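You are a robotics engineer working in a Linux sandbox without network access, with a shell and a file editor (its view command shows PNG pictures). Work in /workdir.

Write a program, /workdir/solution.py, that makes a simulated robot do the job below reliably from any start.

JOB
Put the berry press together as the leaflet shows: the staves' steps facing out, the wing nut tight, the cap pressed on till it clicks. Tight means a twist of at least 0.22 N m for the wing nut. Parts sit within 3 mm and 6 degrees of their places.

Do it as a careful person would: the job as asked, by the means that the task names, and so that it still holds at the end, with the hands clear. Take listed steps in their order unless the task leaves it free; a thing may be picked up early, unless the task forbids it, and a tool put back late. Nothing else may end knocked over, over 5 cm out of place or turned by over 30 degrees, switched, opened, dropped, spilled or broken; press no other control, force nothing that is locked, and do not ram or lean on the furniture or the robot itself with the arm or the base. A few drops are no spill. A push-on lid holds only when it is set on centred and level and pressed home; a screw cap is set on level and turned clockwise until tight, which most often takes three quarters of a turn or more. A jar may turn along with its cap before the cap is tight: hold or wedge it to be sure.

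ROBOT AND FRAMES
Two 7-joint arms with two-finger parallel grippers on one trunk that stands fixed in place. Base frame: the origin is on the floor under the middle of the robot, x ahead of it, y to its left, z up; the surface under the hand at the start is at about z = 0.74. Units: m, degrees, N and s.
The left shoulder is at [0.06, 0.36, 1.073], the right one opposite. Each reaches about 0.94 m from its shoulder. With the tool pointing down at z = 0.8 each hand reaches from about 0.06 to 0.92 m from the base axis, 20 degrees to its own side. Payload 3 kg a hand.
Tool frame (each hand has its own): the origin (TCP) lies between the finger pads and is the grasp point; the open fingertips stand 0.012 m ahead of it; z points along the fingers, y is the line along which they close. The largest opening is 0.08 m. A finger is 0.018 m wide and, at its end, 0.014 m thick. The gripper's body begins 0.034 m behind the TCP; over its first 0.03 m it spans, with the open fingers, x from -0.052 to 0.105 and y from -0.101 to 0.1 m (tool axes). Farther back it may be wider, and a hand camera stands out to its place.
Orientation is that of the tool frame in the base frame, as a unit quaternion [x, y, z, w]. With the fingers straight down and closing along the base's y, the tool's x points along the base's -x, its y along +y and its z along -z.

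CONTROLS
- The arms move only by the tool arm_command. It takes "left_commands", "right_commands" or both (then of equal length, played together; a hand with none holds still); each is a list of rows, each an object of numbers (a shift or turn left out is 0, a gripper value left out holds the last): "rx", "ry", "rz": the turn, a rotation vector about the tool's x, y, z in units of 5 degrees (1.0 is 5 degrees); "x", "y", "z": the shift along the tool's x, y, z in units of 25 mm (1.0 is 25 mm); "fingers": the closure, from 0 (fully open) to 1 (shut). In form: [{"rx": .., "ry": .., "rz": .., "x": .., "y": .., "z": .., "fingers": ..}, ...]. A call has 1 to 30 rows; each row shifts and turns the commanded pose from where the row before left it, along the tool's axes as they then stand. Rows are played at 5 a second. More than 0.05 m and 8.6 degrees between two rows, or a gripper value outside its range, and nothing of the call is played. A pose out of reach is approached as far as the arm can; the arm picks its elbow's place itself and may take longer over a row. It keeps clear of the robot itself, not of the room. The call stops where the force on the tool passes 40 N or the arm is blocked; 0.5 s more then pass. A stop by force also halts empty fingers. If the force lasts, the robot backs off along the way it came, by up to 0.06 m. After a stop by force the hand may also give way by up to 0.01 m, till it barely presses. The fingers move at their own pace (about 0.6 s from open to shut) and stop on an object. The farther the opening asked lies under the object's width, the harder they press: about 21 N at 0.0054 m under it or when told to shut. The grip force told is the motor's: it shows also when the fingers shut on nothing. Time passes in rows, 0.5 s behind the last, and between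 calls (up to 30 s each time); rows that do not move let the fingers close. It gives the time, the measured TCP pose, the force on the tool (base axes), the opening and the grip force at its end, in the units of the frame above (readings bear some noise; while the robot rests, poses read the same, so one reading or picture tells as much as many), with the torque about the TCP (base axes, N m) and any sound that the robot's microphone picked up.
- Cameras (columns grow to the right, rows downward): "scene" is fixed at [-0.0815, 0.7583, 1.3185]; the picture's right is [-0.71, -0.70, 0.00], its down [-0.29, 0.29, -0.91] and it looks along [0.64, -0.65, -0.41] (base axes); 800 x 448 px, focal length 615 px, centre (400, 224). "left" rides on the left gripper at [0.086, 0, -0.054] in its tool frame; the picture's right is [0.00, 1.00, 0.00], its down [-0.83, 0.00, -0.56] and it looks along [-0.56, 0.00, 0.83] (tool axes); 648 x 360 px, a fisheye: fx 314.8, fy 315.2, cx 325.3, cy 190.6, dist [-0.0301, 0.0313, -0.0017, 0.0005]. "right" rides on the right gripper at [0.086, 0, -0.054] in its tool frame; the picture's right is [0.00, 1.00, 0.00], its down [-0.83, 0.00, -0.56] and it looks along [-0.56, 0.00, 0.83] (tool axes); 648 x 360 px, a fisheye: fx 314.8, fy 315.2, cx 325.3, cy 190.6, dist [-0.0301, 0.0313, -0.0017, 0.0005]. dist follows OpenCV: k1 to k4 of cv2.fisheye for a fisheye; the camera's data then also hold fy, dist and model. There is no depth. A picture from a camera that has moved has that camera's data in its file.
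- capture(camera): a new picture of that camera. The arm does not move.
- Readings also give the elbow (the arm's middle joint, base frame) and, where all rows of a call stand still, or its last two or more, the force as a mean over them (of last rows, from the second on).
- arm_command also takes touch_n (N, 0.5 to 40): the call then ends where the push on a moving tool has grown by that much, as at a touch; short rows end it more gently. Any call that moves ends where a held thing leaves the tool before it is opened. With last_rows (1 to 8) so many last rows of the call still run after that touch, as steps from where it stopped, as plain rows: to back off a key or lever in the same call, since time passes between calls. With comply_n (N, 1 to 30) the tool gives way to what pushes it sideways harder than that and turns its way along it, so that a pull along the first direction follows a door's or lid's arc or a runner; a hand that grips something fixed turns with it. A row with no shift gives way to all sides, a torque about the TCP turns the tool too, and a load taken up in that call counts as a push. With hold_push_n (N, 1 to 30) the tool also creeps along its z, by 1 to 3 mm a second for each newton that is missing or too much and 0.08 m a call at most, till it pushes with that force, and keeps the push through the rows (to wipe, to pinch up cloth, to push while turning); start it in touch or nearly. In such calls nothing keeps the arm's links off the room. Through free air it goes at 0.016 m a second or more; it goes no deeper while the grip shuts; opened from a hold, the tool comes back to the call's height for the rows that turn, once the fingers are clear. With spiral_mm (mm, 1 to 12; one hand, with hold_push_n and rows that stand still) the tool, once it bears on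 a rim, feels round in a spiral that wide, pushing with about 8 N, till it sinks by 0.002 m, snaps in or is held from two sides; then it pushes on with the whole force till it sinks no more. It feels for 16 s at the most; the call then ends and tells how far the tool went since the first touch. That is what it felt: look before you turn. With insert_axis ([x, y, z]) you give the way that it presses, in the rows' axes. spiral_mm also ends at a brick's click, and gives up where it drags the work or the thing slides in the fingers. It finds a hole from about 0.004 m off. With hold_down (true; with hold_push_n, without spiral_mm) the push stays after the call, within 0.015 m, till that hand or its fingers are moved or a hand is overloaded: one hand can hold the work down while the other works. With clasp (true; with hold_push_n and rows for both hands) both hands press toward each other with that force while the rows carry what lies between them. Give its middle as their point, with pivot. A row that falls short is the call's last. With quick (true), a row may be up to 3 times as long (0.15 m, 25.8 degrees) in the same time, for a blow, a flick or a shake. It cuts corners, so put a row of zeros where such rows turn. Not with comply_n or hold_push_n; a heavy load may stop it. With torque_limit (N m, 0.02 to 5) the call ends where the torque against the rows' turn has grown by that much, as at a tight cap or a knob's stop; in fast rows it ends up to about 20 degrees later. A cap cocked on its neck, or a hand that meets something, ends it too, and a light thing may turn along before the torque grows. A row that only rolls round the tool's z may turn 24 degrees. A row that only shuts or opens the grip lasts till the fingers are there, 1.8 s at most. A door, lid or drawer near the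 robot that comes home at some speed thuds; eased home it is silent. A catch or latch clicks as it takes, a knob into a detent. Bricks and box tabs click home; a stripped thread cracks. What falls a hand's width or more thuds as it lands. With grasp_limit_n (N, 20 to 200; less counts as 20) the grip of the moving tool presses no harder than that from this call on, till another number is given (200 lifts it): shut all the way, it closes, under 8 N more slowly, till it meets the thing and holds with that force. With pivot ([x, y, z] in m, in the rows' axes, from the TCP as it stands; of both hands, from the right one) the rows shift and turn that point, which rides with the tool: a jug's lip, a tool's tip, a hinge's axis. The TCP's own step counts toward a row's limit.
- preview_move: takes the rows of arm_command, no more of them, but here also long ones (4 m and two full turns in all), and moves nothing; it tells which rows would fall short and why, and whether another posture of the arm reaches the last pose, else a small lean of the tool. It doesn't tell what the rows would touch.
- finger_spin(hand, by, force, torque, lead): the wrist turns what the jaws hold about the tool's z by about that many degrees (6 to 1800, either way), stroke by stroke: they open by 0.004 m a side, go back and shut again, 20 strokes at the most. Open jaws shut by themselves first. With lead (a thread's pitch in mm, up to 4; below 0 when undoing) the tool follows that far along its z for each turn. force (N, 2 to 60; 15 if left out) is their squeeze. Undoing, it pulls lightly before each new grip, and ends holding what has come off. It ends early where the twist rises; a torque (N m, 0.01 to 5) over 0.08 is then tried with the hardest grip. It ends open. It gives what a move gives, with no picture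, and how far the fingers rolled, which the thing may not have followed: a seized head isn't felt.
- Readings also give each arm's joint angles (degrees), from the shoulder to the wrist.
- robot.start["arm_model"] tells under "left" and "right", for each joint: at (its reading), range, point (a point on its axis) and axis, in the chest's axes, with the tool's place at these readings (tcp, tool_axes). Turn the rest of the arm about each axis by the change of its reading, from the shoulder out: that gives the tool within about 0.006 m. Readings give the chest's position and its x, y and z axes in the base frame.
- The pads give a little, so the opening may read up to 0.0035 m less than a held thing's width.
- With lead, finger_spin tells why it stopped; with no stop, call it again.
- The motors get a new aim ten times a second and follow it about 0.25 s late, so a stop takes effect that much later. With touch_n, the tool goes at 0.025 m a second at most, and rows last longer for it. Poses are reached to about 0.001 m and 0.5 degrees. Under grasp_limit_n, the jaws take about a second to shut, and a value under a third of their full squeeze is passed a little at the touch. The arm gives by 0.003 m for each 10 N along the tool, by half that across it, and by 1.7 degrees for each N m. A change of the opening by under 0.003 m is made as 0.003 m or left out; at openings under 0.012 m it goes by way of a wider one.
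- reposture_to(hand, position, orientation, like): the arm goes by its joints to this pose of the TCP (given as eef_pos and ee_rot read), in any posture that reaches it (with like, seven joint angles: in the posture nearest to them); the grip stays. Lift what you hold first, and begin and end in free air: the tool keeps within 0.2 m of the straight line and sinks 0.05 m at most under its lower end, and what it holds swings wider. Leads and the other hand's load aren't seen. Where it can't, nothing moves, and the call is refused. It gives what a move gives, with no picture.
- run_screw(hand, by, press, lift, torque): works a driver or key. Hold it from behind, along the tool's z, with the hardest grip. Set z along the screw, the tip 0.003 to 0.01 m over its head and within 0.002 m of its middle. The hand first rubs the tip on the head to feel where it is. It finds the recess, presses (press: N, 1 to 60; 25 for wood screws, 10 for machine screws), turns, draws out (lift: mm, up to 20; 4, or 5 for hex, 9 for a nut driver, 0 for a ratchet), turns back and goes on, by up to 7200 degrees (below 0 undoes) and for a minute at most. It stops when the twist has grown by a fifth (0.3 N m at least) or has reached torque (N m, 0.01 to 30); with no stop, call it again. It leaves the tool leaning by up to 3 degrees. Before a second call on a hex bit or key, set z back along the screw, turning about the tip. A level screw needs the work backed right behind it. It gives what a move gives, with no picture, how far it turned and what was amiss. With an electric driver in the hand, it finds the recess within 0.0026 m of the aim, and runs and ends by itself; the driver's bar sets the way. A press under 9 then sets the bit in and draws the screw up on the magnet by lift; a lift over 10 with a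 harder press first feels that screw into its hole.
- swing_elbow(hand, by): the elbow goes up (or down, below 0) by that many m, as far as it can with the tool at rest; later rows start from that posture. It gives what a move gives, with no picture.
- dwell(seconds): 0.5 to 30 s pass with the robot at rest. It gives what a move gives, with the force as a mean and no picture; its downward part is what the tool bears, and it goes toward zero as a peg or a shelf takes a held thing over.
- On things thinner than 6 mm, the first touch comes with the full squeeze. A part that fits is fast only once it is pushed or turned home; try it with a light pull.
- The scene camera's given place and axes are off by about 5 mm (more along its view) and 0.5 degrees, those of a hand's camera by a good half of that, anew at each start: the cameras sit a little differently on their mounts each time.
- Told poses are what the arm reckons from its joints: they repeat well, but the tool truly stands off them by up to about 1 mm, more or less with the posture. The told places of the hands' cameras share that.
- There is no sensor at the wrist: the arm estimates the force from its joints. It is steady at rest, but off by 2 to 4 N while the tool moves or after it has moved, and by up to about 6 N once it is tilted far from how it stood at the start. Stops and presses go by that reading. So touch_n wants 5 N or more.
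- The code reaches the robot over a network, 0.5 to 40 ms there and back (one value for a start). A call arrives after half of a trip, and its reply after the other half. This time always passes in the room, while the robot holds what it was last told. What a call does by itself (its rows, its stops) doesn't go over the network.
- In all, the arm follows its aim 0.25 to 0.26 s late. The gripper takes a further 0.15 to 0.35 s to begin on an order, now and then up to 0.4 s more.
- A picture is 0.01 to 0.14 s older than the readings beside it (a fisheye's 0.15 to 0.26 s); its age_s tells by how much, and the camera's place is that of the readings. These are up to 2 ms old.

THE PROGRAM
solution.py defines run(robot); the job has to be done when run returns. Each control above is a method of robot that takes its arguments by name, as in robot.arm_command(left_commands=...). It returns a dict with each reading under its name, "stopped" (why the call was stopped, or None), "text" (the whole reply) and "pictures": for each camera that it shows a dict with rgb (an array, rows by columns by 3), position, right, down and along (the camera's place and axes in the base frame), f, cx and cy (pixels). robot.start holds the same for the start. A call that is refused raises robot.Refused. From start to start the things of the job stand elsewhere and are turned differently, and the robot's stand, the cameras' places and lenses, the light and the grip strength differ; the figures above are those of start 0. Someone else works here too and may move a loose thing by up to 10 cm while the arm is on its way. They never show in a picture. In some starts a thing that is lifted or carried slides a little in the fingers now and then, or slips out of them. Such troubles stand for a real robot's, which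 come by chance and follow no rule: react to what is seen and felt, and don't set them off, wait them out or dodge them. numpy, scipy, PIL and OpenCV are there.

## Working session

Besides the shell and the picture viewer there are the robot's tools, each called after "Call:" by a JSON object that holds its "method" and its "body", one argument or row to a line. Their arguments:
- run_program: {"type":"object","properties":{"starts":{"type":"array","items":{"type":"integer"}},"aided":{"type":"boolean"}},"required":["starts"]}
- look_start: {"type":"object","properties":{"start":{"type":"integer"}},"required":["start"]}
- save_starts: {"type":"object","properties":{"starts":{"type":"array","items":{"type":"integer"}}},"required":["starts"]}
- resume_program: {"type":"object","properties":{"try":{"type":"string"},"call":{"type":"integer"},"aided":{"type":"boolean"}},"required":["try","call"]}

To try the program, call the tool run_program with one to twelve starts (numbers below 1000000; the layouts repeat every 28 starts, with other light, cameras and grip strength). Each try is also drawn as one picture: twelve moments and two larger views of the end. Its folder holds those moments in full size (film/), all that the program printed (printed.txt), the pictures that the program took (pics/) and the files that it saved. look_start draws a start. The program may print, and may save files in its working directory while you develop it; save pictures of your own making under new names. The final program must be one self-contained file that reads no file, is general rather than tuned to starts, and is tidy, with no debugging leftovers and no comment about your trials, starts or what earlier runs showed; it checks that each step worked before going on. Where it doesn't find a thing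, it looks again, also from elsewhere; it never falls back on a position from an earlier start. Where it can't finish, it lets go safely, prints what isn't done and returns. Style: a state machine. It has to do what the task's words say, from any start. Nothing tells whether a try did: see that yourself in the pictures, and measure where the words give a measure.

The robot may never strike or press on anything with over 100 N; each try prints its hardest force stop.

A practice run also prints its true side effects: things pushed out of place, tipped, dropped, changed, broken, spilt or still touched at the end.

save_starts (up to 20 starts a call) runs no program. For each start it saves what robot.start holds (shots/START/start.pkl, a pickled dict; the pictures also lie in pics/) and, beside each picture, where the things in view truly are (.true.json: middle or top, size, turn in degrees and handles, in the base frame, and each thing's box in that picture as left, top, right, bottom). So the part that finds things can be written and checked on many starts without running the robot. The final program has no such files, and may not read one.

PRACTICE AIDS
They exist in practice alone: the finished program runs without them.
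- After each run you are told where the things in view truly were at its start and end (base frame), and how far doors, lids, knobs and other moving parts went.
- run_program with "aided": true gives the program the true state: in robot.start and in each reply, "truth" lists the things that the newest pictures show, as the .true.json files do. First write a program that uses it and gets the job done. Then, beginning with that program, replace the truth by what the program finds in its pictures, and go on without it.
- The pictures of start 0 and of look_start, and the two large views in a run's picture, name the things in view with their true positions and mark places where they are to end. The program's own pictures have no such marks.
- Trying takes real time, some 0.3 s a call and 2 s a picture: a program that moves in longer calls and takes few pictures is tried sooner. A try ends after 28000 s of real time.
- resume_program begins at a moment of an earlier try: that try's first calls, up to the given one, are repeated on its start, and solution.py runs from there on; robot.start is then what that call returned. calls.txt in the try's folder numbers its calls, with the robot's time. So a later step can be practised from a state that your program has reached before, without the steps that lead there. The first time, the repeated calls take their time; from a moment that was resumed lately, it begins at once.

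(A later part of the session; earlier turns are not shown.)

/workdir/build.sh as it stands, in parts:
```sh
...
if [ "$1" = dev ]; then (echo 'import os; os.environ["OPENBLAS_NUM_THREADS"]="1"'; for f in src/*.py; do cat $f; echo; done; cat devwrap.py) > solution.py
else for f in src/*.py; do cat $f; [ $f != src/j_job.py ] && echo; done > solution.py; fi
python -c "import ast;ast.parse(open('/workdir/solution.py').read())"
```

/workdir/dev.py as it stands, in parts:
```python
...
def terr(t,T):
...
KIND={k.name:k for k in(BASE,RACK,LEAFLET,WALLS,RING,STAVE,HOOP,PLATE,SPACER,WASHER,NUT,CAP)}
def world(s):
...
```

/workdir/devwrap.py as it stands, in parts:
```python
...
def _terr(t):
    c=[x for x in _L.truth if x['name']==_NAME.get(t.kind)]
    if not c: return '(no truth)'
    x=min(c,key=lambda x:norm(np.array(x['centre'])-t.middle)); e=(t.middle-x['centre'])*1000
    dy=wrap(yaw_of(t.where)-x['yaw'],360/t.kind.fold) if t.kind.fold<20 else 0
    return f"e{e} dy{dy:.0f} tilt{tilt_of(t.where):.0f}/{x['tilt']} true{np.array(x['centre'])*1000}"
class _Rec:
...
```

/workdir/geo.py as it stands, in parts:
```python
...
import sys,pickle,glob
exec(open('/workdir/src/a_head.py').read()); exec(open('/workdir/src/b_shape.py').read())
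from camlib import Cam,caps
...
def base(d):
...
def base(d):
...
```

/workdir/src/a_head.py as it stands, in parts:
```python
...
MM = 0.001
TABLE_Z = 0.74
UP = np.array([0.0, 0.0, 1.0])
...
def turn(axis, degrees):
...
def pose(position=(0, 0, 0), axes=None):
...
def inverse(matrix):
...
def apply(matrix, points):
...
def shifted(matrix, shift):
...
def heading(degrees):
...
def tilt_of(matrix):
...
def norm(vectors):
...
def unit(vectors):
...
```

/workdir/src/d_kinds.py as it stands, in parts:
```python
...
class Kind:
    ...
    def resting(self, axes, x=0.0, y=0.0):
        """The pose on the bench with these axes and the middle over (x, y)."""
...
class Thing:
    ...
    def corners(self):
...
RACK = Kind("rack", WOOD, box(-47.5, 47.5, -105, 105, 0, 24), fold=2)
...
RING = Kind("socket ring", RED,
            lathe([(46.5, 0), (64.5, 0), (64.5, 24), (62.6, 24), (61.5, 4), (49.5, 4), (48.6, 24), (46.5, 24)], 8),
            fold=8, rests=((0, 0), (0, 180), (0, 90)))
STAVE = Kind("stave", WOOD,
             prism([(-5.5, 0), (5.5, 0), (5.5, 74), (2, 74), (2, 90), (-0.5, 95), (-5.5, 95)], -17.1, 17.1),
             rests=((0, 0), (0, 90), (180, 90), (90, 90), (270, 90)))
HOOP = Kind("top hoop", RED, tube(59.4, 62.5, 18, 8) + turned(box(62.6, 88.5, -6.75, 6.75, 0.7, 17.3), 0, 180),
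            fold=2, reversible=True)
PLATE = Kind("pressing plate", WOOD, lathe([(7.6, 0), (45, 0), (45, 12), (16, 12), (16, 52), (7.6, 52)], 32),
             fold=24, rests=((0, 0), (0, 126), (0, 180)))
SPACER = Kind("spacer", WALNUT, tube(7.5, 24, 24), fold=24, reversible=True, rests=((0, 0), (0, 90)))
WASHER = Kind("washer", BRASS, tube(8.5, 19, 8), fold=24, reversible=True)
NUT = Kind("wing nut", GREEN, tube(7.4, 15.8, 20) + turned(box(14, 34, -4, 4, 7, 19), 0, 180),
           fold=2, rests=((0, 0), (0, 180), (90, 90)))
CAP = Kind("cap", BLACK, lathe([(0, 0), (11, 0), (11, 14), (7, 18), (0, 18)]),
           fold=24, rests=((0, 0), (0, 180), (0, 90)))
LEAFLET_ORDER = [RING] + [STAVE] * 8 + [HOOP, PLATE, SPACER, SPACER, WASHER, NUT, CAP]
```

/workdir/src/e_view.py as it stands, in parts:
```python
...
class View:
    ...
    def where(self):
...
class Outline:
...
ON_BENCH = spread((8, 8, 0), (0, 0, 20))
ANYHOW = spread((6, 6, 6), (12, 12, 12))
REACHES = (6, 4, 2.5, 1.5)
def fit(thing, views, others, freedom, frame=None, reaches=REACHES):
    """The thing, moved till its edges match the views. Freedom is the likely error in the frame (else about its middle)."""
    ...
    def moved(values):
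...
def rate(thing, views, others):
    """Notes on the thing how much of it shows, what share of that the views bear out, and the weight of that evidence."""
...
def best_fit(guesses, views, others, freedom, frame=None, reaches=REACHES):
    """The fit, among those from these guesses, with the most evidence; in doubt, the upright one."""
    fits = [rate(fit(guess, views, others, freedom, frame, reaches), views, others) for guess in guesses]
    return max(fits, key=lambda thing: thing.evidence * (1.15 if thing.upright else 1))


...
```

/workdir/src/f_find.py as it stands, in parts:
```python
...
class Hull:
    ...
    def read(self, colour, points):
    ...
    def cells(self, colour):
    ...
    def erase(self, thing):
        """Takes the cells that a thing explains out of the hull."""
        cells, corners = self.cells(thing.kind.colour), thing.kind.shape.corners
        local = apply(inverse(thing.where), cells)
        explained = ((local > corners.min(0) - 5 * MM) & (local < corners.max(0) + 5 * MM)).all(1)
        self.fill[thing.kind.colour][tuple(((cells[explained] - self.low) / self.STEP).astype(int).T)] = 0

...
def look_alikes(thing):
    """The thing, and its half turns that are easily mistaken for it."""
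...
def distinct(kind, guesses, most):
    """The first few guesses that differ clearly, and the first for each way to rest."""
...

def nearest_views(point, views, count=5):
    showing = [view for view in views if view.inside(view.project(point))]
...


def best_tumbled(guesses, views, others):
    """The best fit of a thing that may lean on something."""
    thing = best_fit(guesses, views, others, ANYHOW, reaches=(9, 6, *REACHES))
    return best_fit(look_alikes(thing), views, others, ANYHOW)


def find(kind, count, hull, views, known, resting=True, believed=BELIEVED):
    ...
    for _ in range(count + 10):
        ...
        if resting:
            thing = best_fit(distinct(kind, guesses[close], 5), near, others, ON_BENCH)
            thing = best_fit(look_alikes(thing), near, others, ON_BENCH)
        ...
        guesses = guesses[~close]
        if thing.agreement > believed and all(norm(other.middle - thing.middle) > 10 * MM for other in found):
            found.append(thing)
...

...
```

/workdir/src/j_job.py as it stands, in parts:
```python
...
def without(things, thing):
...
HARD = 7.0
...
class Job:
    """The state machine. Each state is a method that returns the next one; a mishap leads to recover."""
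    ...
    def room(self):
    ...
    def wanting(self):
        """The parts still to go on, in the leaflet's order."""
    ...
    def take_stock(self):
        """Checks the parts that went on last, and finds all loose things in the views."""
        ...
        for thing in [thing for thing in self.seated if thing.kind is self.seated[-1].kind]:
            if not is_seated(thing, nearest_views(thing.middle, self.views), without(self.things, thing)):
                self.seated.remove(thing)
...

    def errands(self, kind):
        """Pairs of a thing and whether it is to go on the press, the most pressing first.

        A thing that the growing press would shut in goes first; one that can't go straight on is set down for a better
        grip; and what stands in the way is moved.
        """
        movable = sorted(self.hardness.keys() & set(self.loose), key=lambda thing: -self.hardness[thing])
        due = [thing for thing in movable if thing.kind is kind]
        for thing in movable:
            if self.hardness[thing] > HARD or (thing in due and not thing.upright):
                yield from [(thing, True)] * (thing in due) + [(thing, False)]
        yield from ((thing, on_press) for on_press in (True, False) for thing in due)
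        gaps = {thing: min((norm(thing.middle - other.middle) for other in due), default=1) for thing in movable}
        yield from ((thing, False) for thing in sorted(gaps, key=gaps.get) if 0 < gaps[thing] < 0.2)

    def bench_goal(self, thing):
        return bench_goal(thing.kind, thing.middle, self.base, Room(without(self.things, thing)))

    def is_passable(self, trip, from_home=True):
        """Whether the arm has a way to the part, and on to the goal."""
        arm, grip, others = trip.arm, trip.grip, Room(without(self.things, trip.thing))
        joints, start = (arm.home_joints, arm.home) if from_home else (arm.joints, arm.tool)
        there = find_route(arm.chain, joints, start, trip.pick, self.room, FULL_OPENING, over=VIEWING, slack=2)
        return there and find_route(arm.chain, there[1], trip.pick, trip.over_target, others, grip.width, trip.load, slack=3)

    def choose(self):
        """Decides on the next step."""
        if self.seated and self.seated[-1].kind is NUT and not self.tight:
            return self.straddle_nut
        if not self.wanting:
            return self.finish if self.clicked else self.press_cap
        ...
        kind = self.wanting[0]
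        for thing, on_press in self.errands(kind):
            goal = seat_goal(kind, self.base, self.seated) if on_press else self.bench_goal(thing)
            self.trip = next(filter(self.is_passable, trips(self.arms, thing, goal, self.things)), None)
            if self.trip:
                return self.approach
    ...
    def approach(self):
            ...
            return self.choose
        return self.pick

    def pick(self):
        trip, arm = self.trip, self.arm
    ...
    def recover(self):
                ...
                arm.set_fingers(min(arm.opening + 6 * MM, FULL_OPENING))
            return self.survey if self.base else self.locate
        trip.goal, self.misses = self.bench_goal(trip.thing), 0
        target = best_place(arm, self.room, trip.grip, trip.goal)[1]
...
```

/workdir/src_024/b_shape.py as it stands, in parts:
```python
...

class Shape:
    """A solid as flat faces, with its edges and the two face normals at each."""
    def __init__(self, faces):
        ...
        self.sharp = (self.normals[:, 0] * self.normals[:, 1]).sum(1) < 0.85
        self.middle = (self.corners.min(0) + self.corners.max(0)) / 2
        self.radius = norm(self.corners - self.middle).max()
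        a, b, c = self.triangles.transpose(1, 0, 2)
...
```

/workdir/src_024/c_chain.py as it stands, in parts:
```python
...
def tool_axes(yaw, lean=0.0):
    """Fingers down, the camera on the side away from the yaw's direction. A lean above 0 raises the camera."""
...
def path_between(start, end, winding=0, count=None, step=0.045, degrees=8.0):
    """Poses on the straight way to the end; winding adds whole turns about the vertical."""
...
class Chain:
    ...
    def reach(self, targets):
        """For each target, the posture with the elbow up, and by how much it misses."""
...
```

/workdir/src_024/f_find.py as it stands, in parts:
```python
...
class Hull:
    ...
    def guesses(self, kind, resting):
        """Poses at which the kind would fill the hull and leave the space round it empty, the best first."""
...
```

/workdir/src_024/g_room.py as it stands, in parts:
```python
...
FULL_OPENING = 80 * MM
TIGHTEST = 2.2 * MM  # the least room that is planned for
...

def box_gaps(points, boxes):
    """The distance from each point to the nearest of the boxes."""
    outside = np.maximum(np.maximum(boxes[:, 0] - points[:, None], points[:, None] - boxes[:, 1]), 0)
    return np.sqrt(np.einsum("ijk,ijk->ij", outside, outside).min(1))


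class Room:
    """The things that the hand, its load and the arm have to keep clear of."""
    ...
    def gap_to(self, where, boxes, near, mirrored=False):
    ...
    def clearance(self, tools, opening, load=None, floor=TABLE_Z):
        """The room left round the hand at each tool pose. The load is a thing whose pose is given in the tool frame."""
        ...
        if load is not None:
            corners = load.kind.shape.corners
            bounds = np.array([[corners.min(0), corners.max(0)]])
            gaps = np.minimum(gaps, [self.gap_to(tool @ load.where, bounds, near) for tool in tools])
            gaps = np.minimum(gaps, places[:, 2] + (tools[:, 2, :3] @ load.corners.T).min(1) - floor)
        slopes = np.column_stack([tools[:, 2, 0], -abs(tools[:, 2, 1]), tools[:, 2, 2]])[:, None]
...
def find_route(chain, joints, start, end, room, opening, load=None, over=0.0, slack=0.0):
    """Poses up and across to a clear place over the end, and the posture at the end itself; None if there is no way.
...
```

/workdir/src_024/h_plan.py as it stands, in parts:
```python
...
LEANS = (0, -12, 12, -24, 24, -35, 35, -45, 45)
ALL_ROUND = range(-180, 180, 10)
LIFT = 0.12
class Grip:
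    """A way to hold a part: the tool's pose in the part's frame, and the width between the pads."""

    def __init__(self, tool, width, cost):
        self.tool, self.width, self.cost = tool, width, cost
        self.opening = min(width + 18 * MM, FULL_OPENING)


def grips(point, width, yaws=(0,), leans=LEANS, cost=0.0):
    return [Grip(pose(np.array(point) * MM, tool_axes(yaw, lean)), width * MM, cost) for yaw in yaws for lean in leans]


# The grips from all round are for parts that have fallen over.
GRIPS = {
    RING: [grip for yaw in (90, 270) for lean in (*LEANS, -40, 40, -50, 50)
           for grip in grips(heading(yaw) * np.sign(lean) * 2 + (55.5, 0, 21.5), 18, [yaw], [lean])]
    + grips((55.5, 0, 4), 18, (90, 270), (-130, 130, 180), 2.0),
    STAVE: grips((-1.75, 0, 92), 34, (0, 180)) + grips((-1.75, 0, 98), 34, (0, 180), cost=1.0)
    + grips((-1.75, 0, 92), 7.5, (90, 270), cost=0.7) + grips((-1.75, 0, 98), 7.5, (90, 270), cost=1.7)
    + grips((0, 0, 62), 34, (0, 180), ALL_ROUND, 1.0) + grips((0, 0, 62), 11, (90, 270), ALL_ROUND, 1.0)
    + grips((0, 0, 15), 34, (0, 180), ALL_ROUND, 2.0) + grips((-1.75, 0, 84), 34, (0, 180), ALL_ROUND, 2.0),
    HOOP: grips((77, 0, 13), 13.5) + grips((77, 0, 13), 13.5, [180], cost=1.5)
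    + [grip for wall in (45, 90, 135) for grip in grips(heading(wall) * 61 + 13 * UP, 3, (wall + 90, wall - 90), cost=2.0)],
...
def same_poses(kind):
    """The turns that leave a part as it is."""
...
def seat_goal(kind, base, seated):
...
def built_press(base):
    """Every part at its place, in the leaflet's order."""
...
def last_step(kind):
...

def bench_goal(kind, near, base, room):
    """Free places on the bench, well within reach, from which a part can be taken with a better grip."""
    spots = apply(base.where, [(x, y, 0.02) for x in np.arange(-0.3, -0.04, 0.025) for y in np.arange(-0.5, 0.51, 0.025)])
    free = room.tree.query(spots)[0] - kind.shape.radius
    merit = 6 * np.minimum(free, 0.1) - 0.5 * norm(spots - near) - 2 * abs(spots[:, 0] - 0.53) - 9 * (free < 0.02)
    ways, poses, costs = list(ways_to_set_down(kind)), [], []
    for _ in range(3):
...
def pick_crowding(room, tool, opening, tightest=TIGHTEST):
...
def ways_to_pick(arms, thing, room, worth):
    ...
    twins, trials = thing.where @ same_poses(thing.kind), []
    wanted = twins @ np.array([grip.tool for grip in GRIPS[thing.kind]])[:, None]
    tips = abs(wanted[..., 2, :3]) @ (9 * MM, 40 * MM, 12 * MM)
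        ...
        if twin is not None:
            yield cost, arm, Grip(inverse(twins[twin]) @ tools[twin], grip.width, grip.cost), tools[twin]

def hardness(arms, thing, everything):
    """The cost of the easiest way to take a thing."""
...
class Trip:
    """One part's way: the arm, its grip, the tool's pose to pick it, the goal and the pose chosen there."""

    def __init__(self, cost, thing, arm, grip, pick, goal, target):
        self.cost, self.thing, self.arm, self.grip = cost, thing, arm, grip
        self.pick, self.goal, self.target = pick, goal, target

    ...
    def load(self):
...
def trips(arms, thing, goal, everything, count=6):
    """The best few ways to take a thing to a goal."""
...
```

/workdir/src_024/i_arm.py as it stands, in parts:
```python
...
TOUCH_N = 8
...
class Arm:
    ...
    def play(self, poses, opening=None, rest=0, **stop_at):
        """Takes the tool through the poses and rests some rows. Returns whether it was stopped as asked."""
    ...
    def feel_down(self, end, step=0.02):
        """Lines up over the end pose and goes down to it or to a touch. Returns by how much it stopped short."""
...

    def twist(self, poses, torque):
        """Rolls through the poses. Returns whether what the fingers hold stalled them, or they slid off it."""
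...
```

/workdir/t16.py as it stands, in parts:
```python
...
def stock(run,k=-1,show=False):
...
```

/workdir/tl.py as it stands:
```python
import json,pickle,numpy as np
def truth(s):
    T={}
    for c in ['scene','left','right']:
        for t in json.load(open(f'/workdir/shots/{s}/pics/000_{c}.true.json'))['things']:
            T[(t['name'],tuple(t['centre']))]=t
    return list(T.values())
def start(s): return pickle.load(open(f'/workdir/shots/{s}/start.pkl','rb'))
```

```bash
cd /workdir && cat > t17.py <<'E'
exec(open('lib.py').read())
def ratios(V,K,tag):
    out=[]
    for t in K:
        if t.kind in(NUT,CAP,RING) or (t.kind is STAVE and not t.upright):
            o=without(K,t); r=[]
            for n in (5,9):
                near=nearest_views(t.middle,V,n); F=[rate(fit(x,near,o,ON_BENCH if t.on_bench else ANYHOW),near,o) for x in look_alikes(t)]
                r.append(f'{F[0].evidence:.0f}:{max([f.evidence for f in F[1:]],default=0):.0f}')
            out.append(f'{t.kind.name[:3]}{tilt_of(t.where):.0f} '+'/'.join(r))
    print(tag,'  '.join(out))
for s in (30,32,34,36,38,40,42,44,49,50,52,55):
    V,K,T=world(s); ratios(V,K,s)
exec(open('t16.py').read().split("if __name__")[0])
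for r in ('026_start50','026_start44'):
    J=stock(r); ratios(J.views,J.things,r)
E
python t17.py
```

```text
30 soc0 2731:1648/4557:2863  win0 458:335/696:539  cap0 219:107/344:162
32 soc0 2167:1443/3268:2084  win0 504:390/639:518  cap0 246:119/277:159
34 soc0 1826:1041/2900:1850  win0 425:346/580:486  cap0 168:132/197:159
36 soc0 2475:1387/3253:1898  win0 426:317/567:435  cap0 195:88/232:132
38 soc0 2794:1748/4056:2638  win0 525:413/731:563  cap0 192:132/225:195
40 soc0 2462:1444/4213:2691  sta90 660:504/963:727  win0 541:465/907:670  cap0 167:183/283:231
42 soc0 2214:1420/2933:1901  win0 479:346/614:471  cap0 260:165/363:219
44 soc0 2590:1410/3129:1759  win0 453:362/534:426  cap0 222:198/225:188
49 soc0 2335:1368/3175:2009  win0 528:378/777:570  cap0 331:132/462:204
50 soc0 2114:1244/3205:2008  win0 465:418/685:625  cap0 175:140/256:201
52 soc0 2514:1496/3310:1987  win0 362:247/419:302  cap0 241:145/300:216
55 soc0 2413:1466/3377:2091  sta90 843:558/1296:843  win0 412:288/519:383  cap0 219:147/356:192
026_start50 17.4 s
 rack0.64 sock0.56 pres0.85 top 0.71 stav0.78/t90 stav0.77/t90 stav0.80/t90 stav0.85/t90 stav0.74/t90 stav0.74/t90 stav0.77/t90 stav0.79/t90 spac0.71 spac0.74/t180 wing0.67/t180[BAD e1 dt-180 [ 683. -194.  750.]] wash0.75 cap0.72/t90
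026_start50 soc0 2076:1250/3356:2071  sta90 608:535/1046:925  sta90 710:597/1254:986  sta90 682:588/963:832  sta90 738:593/924:760  sta90 642:536/1067:848  sta90 546:496/662:608  sta90 523:455/671:588  sta90 669:478/929:670  win0 535:605/823:983  cap90 170:144/278:213
026_start44 23.7 s
 rack0.53 sock0.63 pres0.80/t7N top 0.75 stav0.76/t90 stav0.69/t90N stav0.79/t90 stav0.73/t90 stav0.77/t90 stav0.88/t90 stav0.80/t90N stav0.74/t90[BAD e17 dt0 [428.  25. 745.]] spac0.68 spac0.69 wing0.74 wash0.73 cap0.85/t180
  MISSED oak stave [0.654, 0.212, 0.757] 76
026_start44 soc0 2606:1628/3318:2120  sta90 692:619/1035:880  sta90 555:423/796:616  sta90 681:532/952:752  sta90 670:550/1147:969  sta90 656:590/999:924  sta90 579:552/918:871  sta90 727:667/1239:1107  sta90 340:345/577:574  win0 426:339/580:463  cap180 247:178/325:226
```

```bash
cd /workdir && python - <<'E'
def sub(f,a,b):
    s=open(f).read(); assert s.count(a)==1,(f,a,s.count(a)); open(f,'w').write(s.replace(a,b))
f='src/f_find.py'
sub('src/e_view.py','''    """The fit, among those from these guesses, with the most evidence; in doubt, the upright one."""
    fits = [rate(fit(guess, views, others, freedom, frame, reaches), views, others) for guess in guesses]
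    return max(fits, key=lambda thing: thing.evidence * (1.15 if thing.upright else 1))
''','''    """The fit, among those from these guesses, with the most evidence; in doubt, the upright one."""
    fits = [rate(fit(guess, views, others, freedom, frame, reaches), views, others) for guess in guesses]
    return max(fits, key=lambda thing: thing.evidence * (1.05 if thing.upright else 1))
''')
sub(f,'''def nearest_views(point, views, count=5):''','''def nearest_views(point, views, count=9):''')
sub(f,'''    thing = best_fit(guesses, views, others, ANYHOW, reaches=(9, 6, *REACHES))
''','''    thing = best_fit(guesses, views[:5], others, ANYHOW, reaches=(9, 6, *REACHES))
''')
sub(f,'''distinct(kind, guesses[close], 5), near, others''','''distinct(kind, guesses[close], 5), near[:5], others''')
sub(f,'''all(norm(other.middle - thing.middle) > 10 * MM for other in found):''','''not any(overlap(thing, other) for other in others):''')
sub(f,'''def best_tumbled(''','''def overlap(thing, other):
    """Whether two things of a kind take up the same room."""
    core = apply(inverse(other.where) @ thing.where, thing.kind.core)
    return other.kind is thing.kind and (box_gaps(core, thing.kind.shape.bounds) == 0).mean() > 0.2


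def best_tumbled(''')
sub(f,'''        cells, corners = self.cells(thing.kind.colour), thing.kind.shape.corners
        local = apply(inverse(thing.where), cells)
        explained = ((local > corners.min(0) - 5 * MM) & (local < corners.max(0) + 5 * MM)).all(1)
''','''        cells = self.cells(thing.kind.colour)
        explained = box_gaps(apply(inverse(thing.where), cells), thing.kind.shape.bounds) < 5.5 * MM
''')
sub('src/b_shape.py','''        self.middle = (self.corners.min(0) + self.corners.max(0)) / 2
''','''        self.bounds = np.array([[self.corners.min(0), self.corners.max(0)]])
        self.middle = self.bounds[0].mean(0)
''')
bg='''def box_gaps(points, boxes):
    """The distance from each point to the nearest of the boxes."""
    outside = np.maximum(np.maximum(boxes[:, 0] - points[:, None], points[:, None] - boxes[:, 1]), 0)
    return np.sqrt(np.einsum("ijk,ijk->ij", outside, outside).min(1))


'''
sub('src/g_room.py',bg,'')
sub('src/b_shape.py','class Shape:',bg.replace('nearest of the boxes','nearest of the boxes (low corner, high corner)')+'class Shape:')
sub('src/g_room.py','''            corners = load.kind.shape.corners
            bounds = np.array([[corners.min(0), corners.max(0)]])
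            gaps = np.minimum(gaps, [self.gap_to(tool @ load.where, bounds, near) for tool in tools])
''','''            gaps = np.minimum(gaps, [self.gap_to(tool @ load.where, load.kind.shape.bounds, near) for tool in tools])
''')
sub('src/j_job.py','nearest_views(thing.middle, self.views), without','nearest_views(thing.middle, self.views, 5), without')
E
cat > t18.py <<'E'
exec(open('t16.py').read().split("if __name__")[0])
for s in sys.argv[1:]:
    V,K,T=world(int(s)); J=Job(types.SimpleNamespace(start=tl.start(0))); J.base=K[0]; J.fixed=K[:3]; J.views=V; hardness=lambda *a:0; t0=time.time()
    try: J.take_stock()
    except Mishap as m: print(m)
    print(s,round(time.time()-t0),' '.join(f'{t.agreement:.2f}'+('' if t.on_bench else 'N')+('' if t.kind is RACK or (norm(terr(t,T)[0])<3 and abs(terr(t,T)[1])<4 and abs(terr(t,T)[2])<4) else f'[{t.kind.name}{terr(t,T)}]') for t in J.loose))
E
(python t16.py 026_start50 026_start44 026_start28 > o1.txt 2>&1; python t18.py 49 50 52 55 >> o1.txt 2>&1) & python t18.py 30 32 34 36 38 40 42 44; wait; cat o1.txt
```

```text
30 18 0.71 0.60 0.84 0.70 0.75 0.73 0.71 0.72 0.72 0.71 0.69 0.73 0.79 0.82 0.69 0.73 0.67
32 20 0.66 0.59 0.79 0.72 0.68 0.78 0.65 0.65 0.70 0.70 0.58 0.82 0.77 0.77 0.70 0.78 0.66
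34 31 0.60 0.55 0.70 0.72 0.60 0.62 0.69 0.60 0.56 0.60 0.59 0.51N[stave(array([ 0.3, -0.5,  1. ]), 10.059679580373768, 0.7152826545969954)] 0.57 0.64 0.66 0.70 0.49
36 17 0.62 0.62 0.84 0.74 0.70 0.68 0.70 0.77 0.74 0.73 0.72 0.68 0.73 0.70 0.73 0.78 0.59
38 17 0.67 0.65 0.84 0.74 0.76 0.78 0.79 0.74 0.79 0.79 0.78 0.67 0.74 0.74 0.76 0.76 0.59
40 19 0.68 0.61 0.85 0.64 0.73 0.71 0.69 0.67 0.69 0.81[stave(array([-0.4, -0.9,  0.5]), -153.42758017702707, -1.4210854715202004e-14)] 0.74 0.78 0.78 0.79 0.77 0.75 0.67
42 19 0.67 0.56 0.78 0.74 0.70 0.70 0.73 0.66 0.75 0.68 0.72 0.71 0.72 0.70 0.66 0.73 0.72
44 19 0.62 0.63 0.86 0.73 0.70 0.73 0.75 0.67 0.68 0.68 0.70 0.61 0.67 0.69 0.73 0.72 0.55
026_start50 20.4 s
 rack0.65 sock0.59 pres0.75 top 0.70 stav0.80/t90 stav0.79/t90 stav0.75/t90 stav0.83/t90 stav0.77/t90 stav0.72/t90 stav0.77/t90 stav0.69/t90 spac0.72 spac0.71/t180 wing0.72/t180 wash0.73 cap0.74/t90
026_start44 32.1 s
 rack0.58 sock0.59 pres0.79/t7N top 0.72 stav0.75/t90 stav0.60/t90 stav0.79/t90 stav0.73/t90 stav0.74/t90 stav0.87/t90 stav0.79/t90N stav0.73/t76N spac0.71 spac0.71 wing0.72 wash0.70 cap0.78/t180
026_start28 30.1 s
 rack0.53 sock0.60 pres0.72/t18N top 0.67 stav0.69 stav0.71/t90 stav0.78/t90 stav0.76/t90 stav0.62/t90 stav0.71/t90 stav0.70/t77N stav0.73/t90N spac0.72 spac0.73 wing0.63/t90N wash0.76 cap0.76
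49 16 0.67 0.65 0.89 0.78 0.80 0.77 0.73 0.77 0.75 0.79 0.74 0.76 0.79 0.78 0.76 0.78 0.74
50 19 0.66 0.59 0.74 0.66 0.74 0.72 0.73 0.63 0.63 0.71 0.68 0.65 0.72 0.76 0.62 0.70 0.54
52 17 0.59 0.66 0.80 0.70 0.75 0.76 0.64 0.73 0.72 0.73 0.73 0.72 0.69 0.71 0.72 0.75 0.72
55 18 0.64 0.61 0.79 0.72 0.69 0.72 0.68 0.69 0.69 0.72 0.85 0.65 0.74 0.69 0.66 0.76 0.64
```

```bash
cd /workdir && python - <<'E'
def sub(f,a,b):
    s=open(f).read(); assert s.count(a)==1,(f,a,s.count(a)); open(f,'w').write(s.replace(a,b))
f='src/f_find.py'
sub(f,'''    """The best fit of a thing that may lean on something."""
    thing = best_fit(guesses, views[:5], others, ANYHOW, reaches=(9, 6, *REACHES))
    return best_fit(look_alikes(thing), views, others, ANYHOW)
''','''    """The best fit of a thing that may lean on something. If it nearly rests on the bench, it probably does."""
    thing = best_fit(guesses, views[:5], others, ANYHOW, reaches=(9, 6, *REACHES))
    thing = best_fit(look_alikes(thing), views, others, ANYHOW)
    kind, axes = thing.kind, thing.where[:3, :3]
    for rest in kind.rests:
        levelled = Rotation.from_rotvec(np.cross(axes @ rest[2], UP)).as_matrix() @ axes
        settled = Thing(kind, kind.resting(levelled, *thing.middle[:2]))
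        if settled.on_bench and norm(settled.corners - thing.corners).max() < 3 * MM:
            return best_fit([settled], views, others, ON_BENCH)
    return thing
''')
f='src/h_plan.py'
sub(f,'''    """A way to hold a part: the tool's pose in the part's frame, and the width between the pads."""

    def __init__(self, tool, width, cost):
        self.tool, self.width, self.cost = tool, width, cost
        self.opening = min(width + 18 * MM, FULL_OPENING)


def grips(point, width, yaws=(0,), leans=LEANS, cost=0.0):
    return [Grip(pose(np.array(point) * MM, tool_axes(yaw, lean)), width * MM, cost) for yaw in yaws for lean in leans]
''','''    """A way to hold a part: the tool's pose in the part's frame, and the width between the pads.

    The tool may come canted to one side; the part then rocks into line as the fingers close.
    """

    def __init__(self, tool, width, cost=0.0, cant=np.eye(4)):
        self.tool, self.width, self.cost, self.cant = tool, width, cost, cant
        self.opening = min(width + 18 * MM, FULL_OPENING) if width else 0.0


def grips(point, width, yaws=(0,), leans=LEANS, cost=0.0, cants=(0,)):
    return [Grip(pose(np.array(point) * MM, tool_axes(yaw, lean)), width * MM, cost + abs(cant) / 3, pose(axes=turn("x", cant)))
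            for yaw, lean, cant in itertools.product(yaws, leans, cants)]


def stave_grips(height, leans, cost, cants=(0,)):
    """Across the stave's width and across its thickness, which is less over the step."""
    middle, thickness = (0, 11) if height < 74 else (-1.75, 7.5)
    return (grips((middle, 0, height), 34, (0, 180), leans, cost, cants)
            + grips((middle, 0, height), thickness, (90, 270), leans, cost + 0.7, cants))
''')
s=open(f).read(); a=s.index('    STAVE: grips(('); b=s.index('    HOOP: grips((77')
s=s[:a]+'''    STAVE: stave_grips(92, LEANS, 0.0, (0, -7, 7)) + stave_grips(98, LEANS, 1.0, (0, -7, 7)) + stave_grips(62, ALL_ROUND, 1.0)
    + [grip for height in (12, 30, 47, 85) for grip in stave_grips(height, ALL_ROUND, 2.0)],
'''+s[b:]
open(f,'w').write(s)
sub(f,'''np.array([grip.tool for grip in GRIPS[thing.kind]])''','''np.array([grip.tool @ grip.cant for grip in GRIPS[thing.kind]])''')
sub(f,'''Grip(inverse(twins[twin]) @ tools[twin], grip.width, grip.cost), tools[twin]''','''Grip(inverse(twins[twin]) @ tools[twin] @ grip.cant.T, grip.width), tools[twin]''')
sub(f,'''def bench_goal(kind, near, base, room):
    """Free places on the bench, well within reach, from which a part can be taken with a better grip."""
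    spots = apply(base.where, [(x, y, 0.02) for x in np.arange(-0.3, -0.04, 0.025) for y in np.arange(-0.5, 0.51, 0.025)])
    free = room.tree.query(spots)[0] - kind.shape.radius
    merit = 6 * np.minimum(free, 0.1) - 0.5 * norm(spots - near) - 2 * abs(spots[:, 0] - 0.53) - 9 * (free < 0.02)
''','''def handiness(kind, spots, room):
    """How handy each spot would be for a part: with room round it, and well within reach."""
    free = room.tree.query(spots)[0] - kind.shape.radius
    return 6 * np.minimum(free, 0.1) - 2 * abs(spots[:, 0] - 0.53) - 4 * np.maximum(abs(spots[:, 1]) - 0.45, 0), free


def bench_goal(kind, near, base, room):
    """Free places on the bench from which a part can be taken with a better grip."""
    spots = apply(base.where, [(x, y, 0.02) for x in np.arange(-0.3, -0.04, 0.025) for y in np.arange(-0.5, 0.51, 0.025)])
    merit, free = handiness(kind, spots, room)
    merit -= 0.5 * norm(spots - near) + 9 * (free < 0.02)
''')
sub(f,'''    """One part's way: the arm, its grip, the tool's pose to pick it, the goal and the pose chosen there."""
''','''    """One part's way: the arm, its grip, the tool's pose to pick it, the goal and the pose chosen there.

    Without a goal, the part is dragged to that pose.
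    """
''')
s=open(f).read()
s+='''

def clear_slides(thing, room):
    """Shifts along the bench that bring a thing to a handier spot and past all others, the best first."""
    inner, near = thing.kind.shape.bounds + np.array([[2], [-2]]) * MM, np.arange(len(room.points))
    shifts = []
    for direction in range(0, 360, 15):
        way = [heading(direction) * length for length in np.arange(0.01, 0.151, 0.01)]
        shifts += list(itertools.takewhile(lambda shift: room.gap_to(shifted(thing.where, shift), inner, near) > 0, way))[2::2]
    gains = handiness(thing.kind, thing.middle + np.array([(0, 0, 0), *shifts]), room)[0]
    return [(gains[k + 1] - gains[0], shifts[k]) for k in np.argsort(-gains[1:]) if gains[k + 1] > gains[0] + 0.03]


def fingertips_on(thing):
    """Poses of the shut fingertips just over points of a thing's top, and the cost of each."""
    skin, cloud = apply(thing.where, thing.kind.skin), apply(thing.where, thing.kind.cloud)
    tops = skin[thing.kind.skin_normals @ thing.where[2, :3] > 0.6]
    tops = tops[np.argsort(norm(tops - thing.middle))[:int(0.7 * len(tops)) + 1:len(tops) // 7 + 1]]
    for x, y, _ in tops:
        point = np.array([x, y, cloud[norm(cloud[:, :2] - (x, y)) < 17 * MM, 2].max() + 4 * MM])
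        for yaw, lean in itertools.product(range(0, 360, 20), range(-45, 46, 15)):
            axes = tool_axes(yaw, lean)
            tip = axes @ (-9 * np.sign(axes[2, 0].round(3)), 0, 12) * MM
            yield pose(point - tip, axes), (point[2] - TABLE_Z) / 0.02 + norm(point - thing.middle) / 0.03


def drags(arms, thing, everything, count=8):
    """The best few ways to drag a thing that can't be gripped where it lies."""
    room, others, found = Room(everything), Room([other for other in everything if other is not thing]), []
    slides, (tools, costs) = clear_slides(thing, others), map(np.array, zip(*fingertips_on(thing)))
    starts = [(cost, arm, tool) for arm in arms for cost, tool in zip(costs + arm.chain.strain(tools, LIFT), tools)]
    for cost, arm, tool in sorted(starts, key=lambda start: start[0]):
        if cost == np.inf or len(found) == count or not slides:
            break
        cost += pick_crowding(room, tool, 0.0)
        if cost < np.inf:
            ends = np.array([shifted(tool, shift) for _, shift in slides])
            for (gain, shift), end, strain in zip(slides, ends, arm.chain.strain(ends, LIFT)):
                if (strain < np.inf and pick_crowding(others, end, 0.0) < np.inf
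                        and others.clearance(path_between(tool, end, step=0.015), 0.0).min() > TIGHTEST):
                    grip = Grip(inverse(thing.where) @ tool, 0.0)
                    found.append(Trip(cost - 8 * gain, thing, arm, grip, tool, None, shifted(thing.where, shift)))
                    break
    return sorted(found, key=lambda trip: trip.cost)
'''
open(f,'w').write(s)

f='src/i_arm.py'
sub(f,'''    def twist(self''','''    def drag(self, end):
        """Presses on what lies just under the fingertips, slides it along to the end pose and lifts off."""
        self.play([self.aim] * 5 + list(path_between(self.aim, end, step=6 * MM)), hold_push_n=TOUCH_N)
        self.back_off(0.0, 50 * MM)

    def back_off(self, inward, upward):
        """Draws the hand toward the shoulder and up, as far as nothing is in the way."""
        shift = inward * unit((self.chain.shoulder - self.aim[:3, 3]) * (1, 1, 0)) + upward * UP
        self.play(path_between(self.aim, shifted(self.aim, shift), step=0.02), rest=2, touch_n=2 * TOUCH_N)
        self.aim = self.tool

    def twist(self''')

f='src/j_job.py'
s=open(f).read(); a=s.index('    def errands('); b=s.index('    def is_passable(')
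s=s[:a]+'''    def errands(self, kind):
        """Pairs of a thing and a way to deal with it, the most pressing first.

        A thing that the growing press would shut in goes first. One that can't go straight on is set down for a better
        grip, or else dragged into the open; and what stands in the way is moved.
        """
        movable = sorted(self.hardness.keys() & set(self.loose), key=lambda thing: -self.hardness[thing])
        due, ways = [thing for thing in movable if thing.kind is kind], (self.to_press, self.to_bench, self.dragged)
        for thing in movable:
            if self.hardness[thing] > HARD or (thing in due and not thing.upright):
                standing = thing.kind is STAVE and thing.upright
                yield from ((thing, way) for way in ways[thing not in due:3 - standing])
        yield from ((thing, way) for way in ways[:2] for thing in due)
        gaps = {thing: min((norm(thing.middle - other.middle) for other in due), default=1) for thing in movable}
        yield from ((thing, self.to_bench) for thing in sorted(gaps, key=gaps.get) if 0 < gaps[thing] < 0.2)
        yield from ((thing, self.dragged) for thing in due)

    def bench_goal(self, thing):
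        return bench_goal(thing.kind, thing.middle, self.base, Room(without(self.things, thing)))

    def to_press(self, thing):
        return trips(self.arms, thing, seat_goal(thing.kind, self.base, self.seated), self.things)

    def to_bench(self, thing):
        return trips(self.arms, thing, self.bench_goal(thing), self.things)

    def dragged(self, thing):
        return drags(self.arms, thing, self.things)

'''+s[b:]
open(f,'w').write(s)
sub(f,'''        return there and find_route(''','''        if not there or not trip.goal:
            return there
        return find_route(''')
sub(f,'''        for thing, on_press in self.errands(kind):
            goal = seat_goal(kind, self.base, self.seated) if on_press else self.bench_goal(thing)
            self.trip = next(filter(self.is_passable, trips(self.arms, thing, goal, self.things)), None)
''','''        for thing, way in dict.fromkeys(self.errands(kind)):
            self.trip = next(filter(self.is_passable, way(thing)), None)
''')
sub(f,'''        return self.pick

''','''        return self.pick if trip.goal else self.drag

    def drag(self):
        self.arm.feel_down(self.trip.pick)
        self.arm.drag(self.trip.target @ self.trip.grip.tool)
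        return self.survey

''')
sub(f,'''            return self.survey if self.base else self.locate
''','''            if not find_route(arm.chain, arm.joints, arm.tool, arm.home, self.room, FULL_OPENING):
                arm.back_off(30 * MM, 30 * MM)
            return self.survey if self.base else self.locate
''')
E
cat > t9.py <<'E'
import os; os.environ['OPENBLAS_NUM_THREADS']='1'
exec(open('dev.py').read())
import tl,types
robot=types.SimpleNamespace(start=tl.start(0))
def settle(t):
    k=t.kind; best=None
    for tw in same_poses(k):
        A=(t.where@tw)[:3,:3]
        for r in k.rests:
            a=np.arccos(np.clip(A[2]@r[2],-1,1))
            if best is None or a<best[0]-1e-6: best=(a,A,r)
    a,A,r=best; t.where=k.resting(Rotation.from_rotvec(unit(np.cross(A@r[2],UP))*a).as_matrix()@A,*t.middle[:2])
def desc(p):
    g=p.grip; t=p.thing
    if not p.goal: return f"{t.kind.name[:3]}-DRAG:{p.arm.side[0]} l{180-tilt_of(p.pick):.0f} {((p.target-t.where)[:2,3]*1000).round()}"
    return f"{t.kind.name[:3]}{'' if p.goal.on_press else '-STAGE%.0f'%tilt_of(p.target)}:{p.arm.side[0]} w{g.width*1000:.0f} l{180-tilt_of(g.tool):.0f} z{g.tool[2,3]*1000:.0f} c{p.cost:.1f}"
def hard(J):
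    built=built_press(J.base); J.hardness={t:hardness(J.arms,t,[t,*J.fixed,*built[:last_step(t.kind)]]) for t in J.loose if t.kind in GRIPS}
def step(J):
    J.choose(); p=J.trip; t=p.thing; d=desc(p); J.loose.remove(t); t.where=p.target
    if p.goal and p.goal.on_press: J.seated.append(t)
    else: J.loose.append(t); settle(t); hard(J)
    return d
def job(K):
    J=Job(robot); J.base=K[0]; J.fixed=K[:3]; J.loose=K[3:]; J.tight=True; return J
def dry(K,name,upto=0,brief=True):
    J=job(K); t0=time.time(); hard(J); out=[]
    while len(J.wanting)>upto and J.trips<25:
        try: d=step(J)
        except Mishap as m: out.append(f'STUCK {m} {[(t.middle*1000).round() for t in J.loose if t.kind is J.wanting[0]]}'); break
        if not brief or '-' in d[:5] or (J.trip.cost>6 and d[:3]!='soc'): out.append(d)
    print(name,J.trips,'|'.join(out),round(time.time()-t0),flush=True); return J
def wld(s): return [Thing(KIND[n],w) for n,w in pickle.load(open(f'/workdir/world{s}.pkl','rb'))[1]]
if __name__=='__main__':
  for s in sys.argv[1:]: dry(wld(s),s)
E
(python t9.py 36 42 34 > o1.txt 2>&1) & python t9.py 40 52 55; wait; cat o1.txt
```

```text
40 19 sta-DRAG:l l15 [-15.  26.]|sta-STAGE90:l w34 l80 z12 c15.3|sta-STAGE0:r w34 l50 z62 c7.2 62
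52 17 sta-STAGE0:l w34 l0 z92 c0.3|sta:l w8 l12 z98 c7.1 53
55 16 sta:l w8 l45 z92 c7.8 51
36 17 was-DRAG:r l15 [-18. -68.]|sta:l w8 l24 z98 c7.3 48
42 17 sta-STAGE0:r w8 l12 z92 c3.8|sta:l w8 l24 z98 c6.7|sta:l w34 l24 z98 c7.6 45
34 16 spa:l w48 l35 z25 c6.7 44
```

```bash
cd /workdir && cat > t19.py <<'E'
exec(open('t9.py').read().split("if __name__")[0])
WS=(30,32,34,36,38,40,42,44,49,50,52,55)
def free_of(t,things): return Room(things).tree.query(apply(t.where,t.kind.cloud))[0].min()>.0035 and Room(things).gap_to(t.where,t.kind.shape.bounds*.7,np.arange(len(Room(things).points)))>0
def case(seed,kinds):
    rng=np.random.default_rng(seed); J=job(wld(WS[seed%12])); hard(J); kind=kinds[rng.integers(len(kinds))]
    n=1+rng.integers(8) if kind is STAVE else LEAFLET_ORDER.index(kind)
    for k in LEAFLET_ORDER[:n]:
        t=max([t for t in J.loose if t.kind is k],key=lambda t:J.hardness[t]); J.loose.remove(t)
        P=seat_goal(k,J.base,J.seated).poses; t.where=P[rng.integers(len(P))] if k is STAVE else P[0]; J.seated.append(t)
    t=max([t for t in J.loose if t.kind is kind],key=lambda t:J.hardness[t]); m=t.middle
    for _ in range(200):
        rest=kind.rests[rng.integers(1 if kind is STAVE else 0,len(kind.rests))]; p=m+heading(rng.uniform(0,360))*rng.uniform(.03,.12)
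        t.where=kind.resting(turn('z',rng.uniform(0,360))@rest,*p[:2])
        if free_of(t,without(J.things,t)) and norm((p-J.base.middle)[:2])>.1 and p[0]<J.fixed[1].where[0,3]+1*(abs(p[1]-J.fixed[1].where[1,3])>.21): break
    hard(J); return J,t,n
if __name__=='__main__':
    kinds=[STAVE] if sys.argv[1]=='s' else [RING,HOOP,PLATE,SPACER,WASHER,NUT,CAP]
    for seed in (range(int(sys.argv[2]),int(sys.argv[3])) if len(sys.argv)==4 else map(int,sys.argv[2].split(','))):
        J,t,n=case(seed,kinds); t0=time.time(); out=[]; print(seed,n,t.kind.name[:4],(t.middle*1000).round(),f't{tilt_of(t.where):.0f}',end=' ')
        while t not in J.seated:
            try: d=step(J)
            except Mishap as m: out.append('STUCK'); break
            out.append(d[4:] if J.trip.thing is t else '('+d[:9]+')')
            if len(out)>9: out.append('LOOP'); break
        print('|'.join(out),round(time.time()-t0),flush=True)
E
(timeout 560 python t19.py s 0 24 > o1.txt 2>&1) & timeout 560 python t19.py s 24 48; wait; cat o1.txt
```

```text
24 4 stav [840. 177. 757.] t90 DRAG:l l15 [15. 26.]|(sta:l w34)|(sta:l w34)|(sta:l w34)|(sta:l w34)|STUCK 20
25 5 stav [394. 290. 745.] t90 STAGE0:l w34 l45 z92 c6.3|l w34 l0 z98 c3.5 8
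26 7 stav [ 553. -232.  757.] t90 r w8 l60 z85 c12.1 1
27 1 stav [899. 294. 757.] t90 (was-DRAG:)|l w8 l45 z92 c8.4 7
28 6 stav [858. 316. 757.] t90 DRAG:l l0 [18. 68.]|DRAG:l l15 [25. 43.]|STAGE90:l w11 l110 z12 c17.6|l w8 l45 z92 c8.0 8
29 8 stav [628. 345. 757.] t90 STAGE0:l w8 l60 z85 c9.8|r w34 l0 z98 c3.6 7
30 1 stav [ 867. -185.  757.] t90 DRAG:r l15 [-130.  -75.]|r w8 l45 z92 c10.4 5
31 5 stav [297. 154. 757.] t90 r w8 l45 z92 c8.1 1
32 8 stav [853. 108. 757.] t90 DRAG:l l15 [-48. -13.]|STAGE90:l w11 l90 z47 c15.9|STAGE0:l w8 l45 z92 c7.3|l w34 l0 z98 c3.3 15
33 8 stav [397. 237. 757.] t90 STAGE90:l w11 l100 z62 c15.1|r w8 l45 z92 c8.0 3
34 1 stav [ 817. -160.  757.] t90 STAGE90:r w11 l90 z12 c14.4|r w8 l45 z98 c10.8 6
35 1 stav [379. -29. 745.] t90 STAGE90:l w34 l90 z62 c12.8|r w34 l50 z62 c7.5 6
36 4 stav [859. 184. 745.] t90 DRAG:l l15 [-43.  25.]|STAGE90:l w34 l90 z85 c14.7|STAGE0:r w34 l50 z62 c7.2|(sta:l w34)|l w34 l0 z98 c3.3 20
37 2 stav [993. 394. 757.] t90 (sta:l w34)|(sta:r w34)|(sta:l w34)|(sta:l w34)|(sta:l w34)|(sta:r w34)|STUCK 21
38 2 stav [603. 305. 745.] t90 STAGE0:l w34 l40 z30 c11.7|(sta:l w34)|(sta:l w34)|(sta:l w34)|(sta:l w34)|(sta:r w34)|l w34 l0 z98 c5.2 22
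39 8 stav [643. 365. 757.] t90 (was-DRAG:)|l w8 l60 z85 c11.9 4
40 5 stav [824.  23. 745.] t90 (sta:l w34)|(sta:l w34)|(sta:l w34)|STUCK 16
41 6 stav [862. 308. 745.] t90 STAGE90:l w34 l80 z62 c13.6|STAGE0:r w34 l50 z62 c7.2|(sta:r w34)|(sta:l w34)|l w34 l0 z98 c3.6 18
42 1 stav [ 793. -183.  745.] t90 STAGE90:r w34 l90 z12 c14.0|STAGE0:r w34 l45 z92 c6.3|(sta:l w34)|(sta:l w8 )|(sta:l w34)|(sta:r w34)|(sta:l w34)|(sta:r w34)|(sta:l w34)|r w34 l0 z98 c4.6|LOOP 24
43 5 stav [430.  68. 745.] t90 STAGE0:r w34 l45 z92 c6.2|r w34 l0 z98 c3.4 10
44 6 stav [429. 135. 757.] t90 l w8 l45 z92 c7.9 1
45 8 stav [477.  61. 757.] t90 l w8 l45 z92 c7.8 1
46 5 stav [563. 211. 745.] t90 STAGE0:l w34 l50 z62 c9.0|(sta:r w34)|l w34 l0 z98 c3.3 13
47 1 stav [ 491. -130.  757.] t90 STAGE90:l w11 l90 z62 c13.3|l w11 l60 z30 c12.1 6
0 7 stav [696. 502. 757.] t90 STAGE90:l w11 l90 z62 c13.3|r w8 l45 z92 c8.6 4
1 4 stav [646. 143. 757.] t90 STAGE90:r w11 l90 z62 c13.9|r w8 l60 z85 c11.4 5
2 7 stav [ 445. -215.  745.] t90 STAGE0:r w34 l50 z62 c7.2|r w34 l0 z98 c3.3 9
3 7 stav [689. 101. 757.] t90 (was-DRAG:)|r w8 l45 z92 c9.7 4
4 6 stav [856. 381. 745.] t90 STAGE0:l w34 l60 z85 c9.9|l w34 l0 z92 c0.9 4
5 6 stav [812. 466. 745.] t90 STAGE90:l w34 l90 z62 c12.7|STAGE0:r w34 l60 z62 c7.4|(sta:r w34)|(sta:l w34)|l w34 l0 z98 c3.4 20
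6 4 stav [994. 317. 745.] t90 (sta:r w34)|(sta:l w34)|(sta:r w34)|(sta:l w8 )|STUCK 16
7 8 stav [642. 248. 745.] t90 STAGE90:l w34 l90 z12 c14.1|STAGE0:l w34 l45 z92 c6.1|l w34 l0 z98 c4.0 9
8 6 stav [449.  86. 757.] t90 r w8 l45 z92 c10.8 3
9 4 stav [554. 360. 757.] t90 l w8 l60 z85 c11.1 1
10 7 stav [601. 432. 745.] t90 STAGE0:l w34 l45 z92 c6.1|l w34 l0 z98 c3.5 8
11 2 stav [782.  11. 745.] t90 (sta:l w34)|(sta:l w34)|(sta:l w34)|(sta:l w34)|(sta:r w34)|(sta:r w34)|STUCK 40
12 5 stav [590. 254. 745.] t90 STAGE90:l w34 l90 z30 c13.6|STAGE0:r w34 l50 z62 c7.2|r w34 l0 z92 c0.8 9
13 8 stav [495. 100. 745.] t90 STAGE90:r w34 l90 z62 c12.8|STAGE0:r w34 l45 z92 c6.3|l w34 l0 z98 c3.2 14
14 2 stav [587. 288. 757.] t90 l w8 l50 z85 c10.2 1
15 8 stav [689. 482. 745.] t90 (was-DRAG:)|STAGE0:l w34 l60 z30 c8.7|r w34 l0 z98 c3.4 11
16 5 stav [828.  96. 745.] t90 DRAG:l l15 [-25.  43.]|(sta:l w34)|STAGE90:l w34 l120 z12 c19.9|STAGE0:r w34 l50 z62 c7.8|l w34 l0 z98 c3.3 20
17 6 stav [843. 329. 745.] t90 STAGE90:l w34 l80 z62 c13.5|STAGE0:r w34 l50 z62 c7.2|(sta:r w34)|(sta:l w34)|r w34 l0 z98 c3.8 20
18 8 stav [631. 430. 757.] t90 STAGE0:l w11 l60 z30 c12.4|r w34 l0 z98 c3.3 8
19 5 stav [440. 160. 745.] t90 r w34 l60 z62 c8.8 1
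20 8 stav [775.  32. 745.] t90 STUCK 4
21 3 stav [805. -70. 757.] t90 DRAG:r l15 [-55. -95.]|STAGE90:r w11 l80 z62 c14.7|STAGE0:r w11 l60 z62 c9.0|(sta:l w34)|(sta:l w34)|r w34 l0 z98 c3.3 16
22 7 stav [528. 465. 757.] t90 STAGE0:l w8 l45 z92 c7.2|l w34 l0 z98 c3.3 6
23 1 stav [464. -91. 757.] t90 STAGE90:l w11 l90 z62 c13.3|l w11 l60 z30 c12.1 6
```

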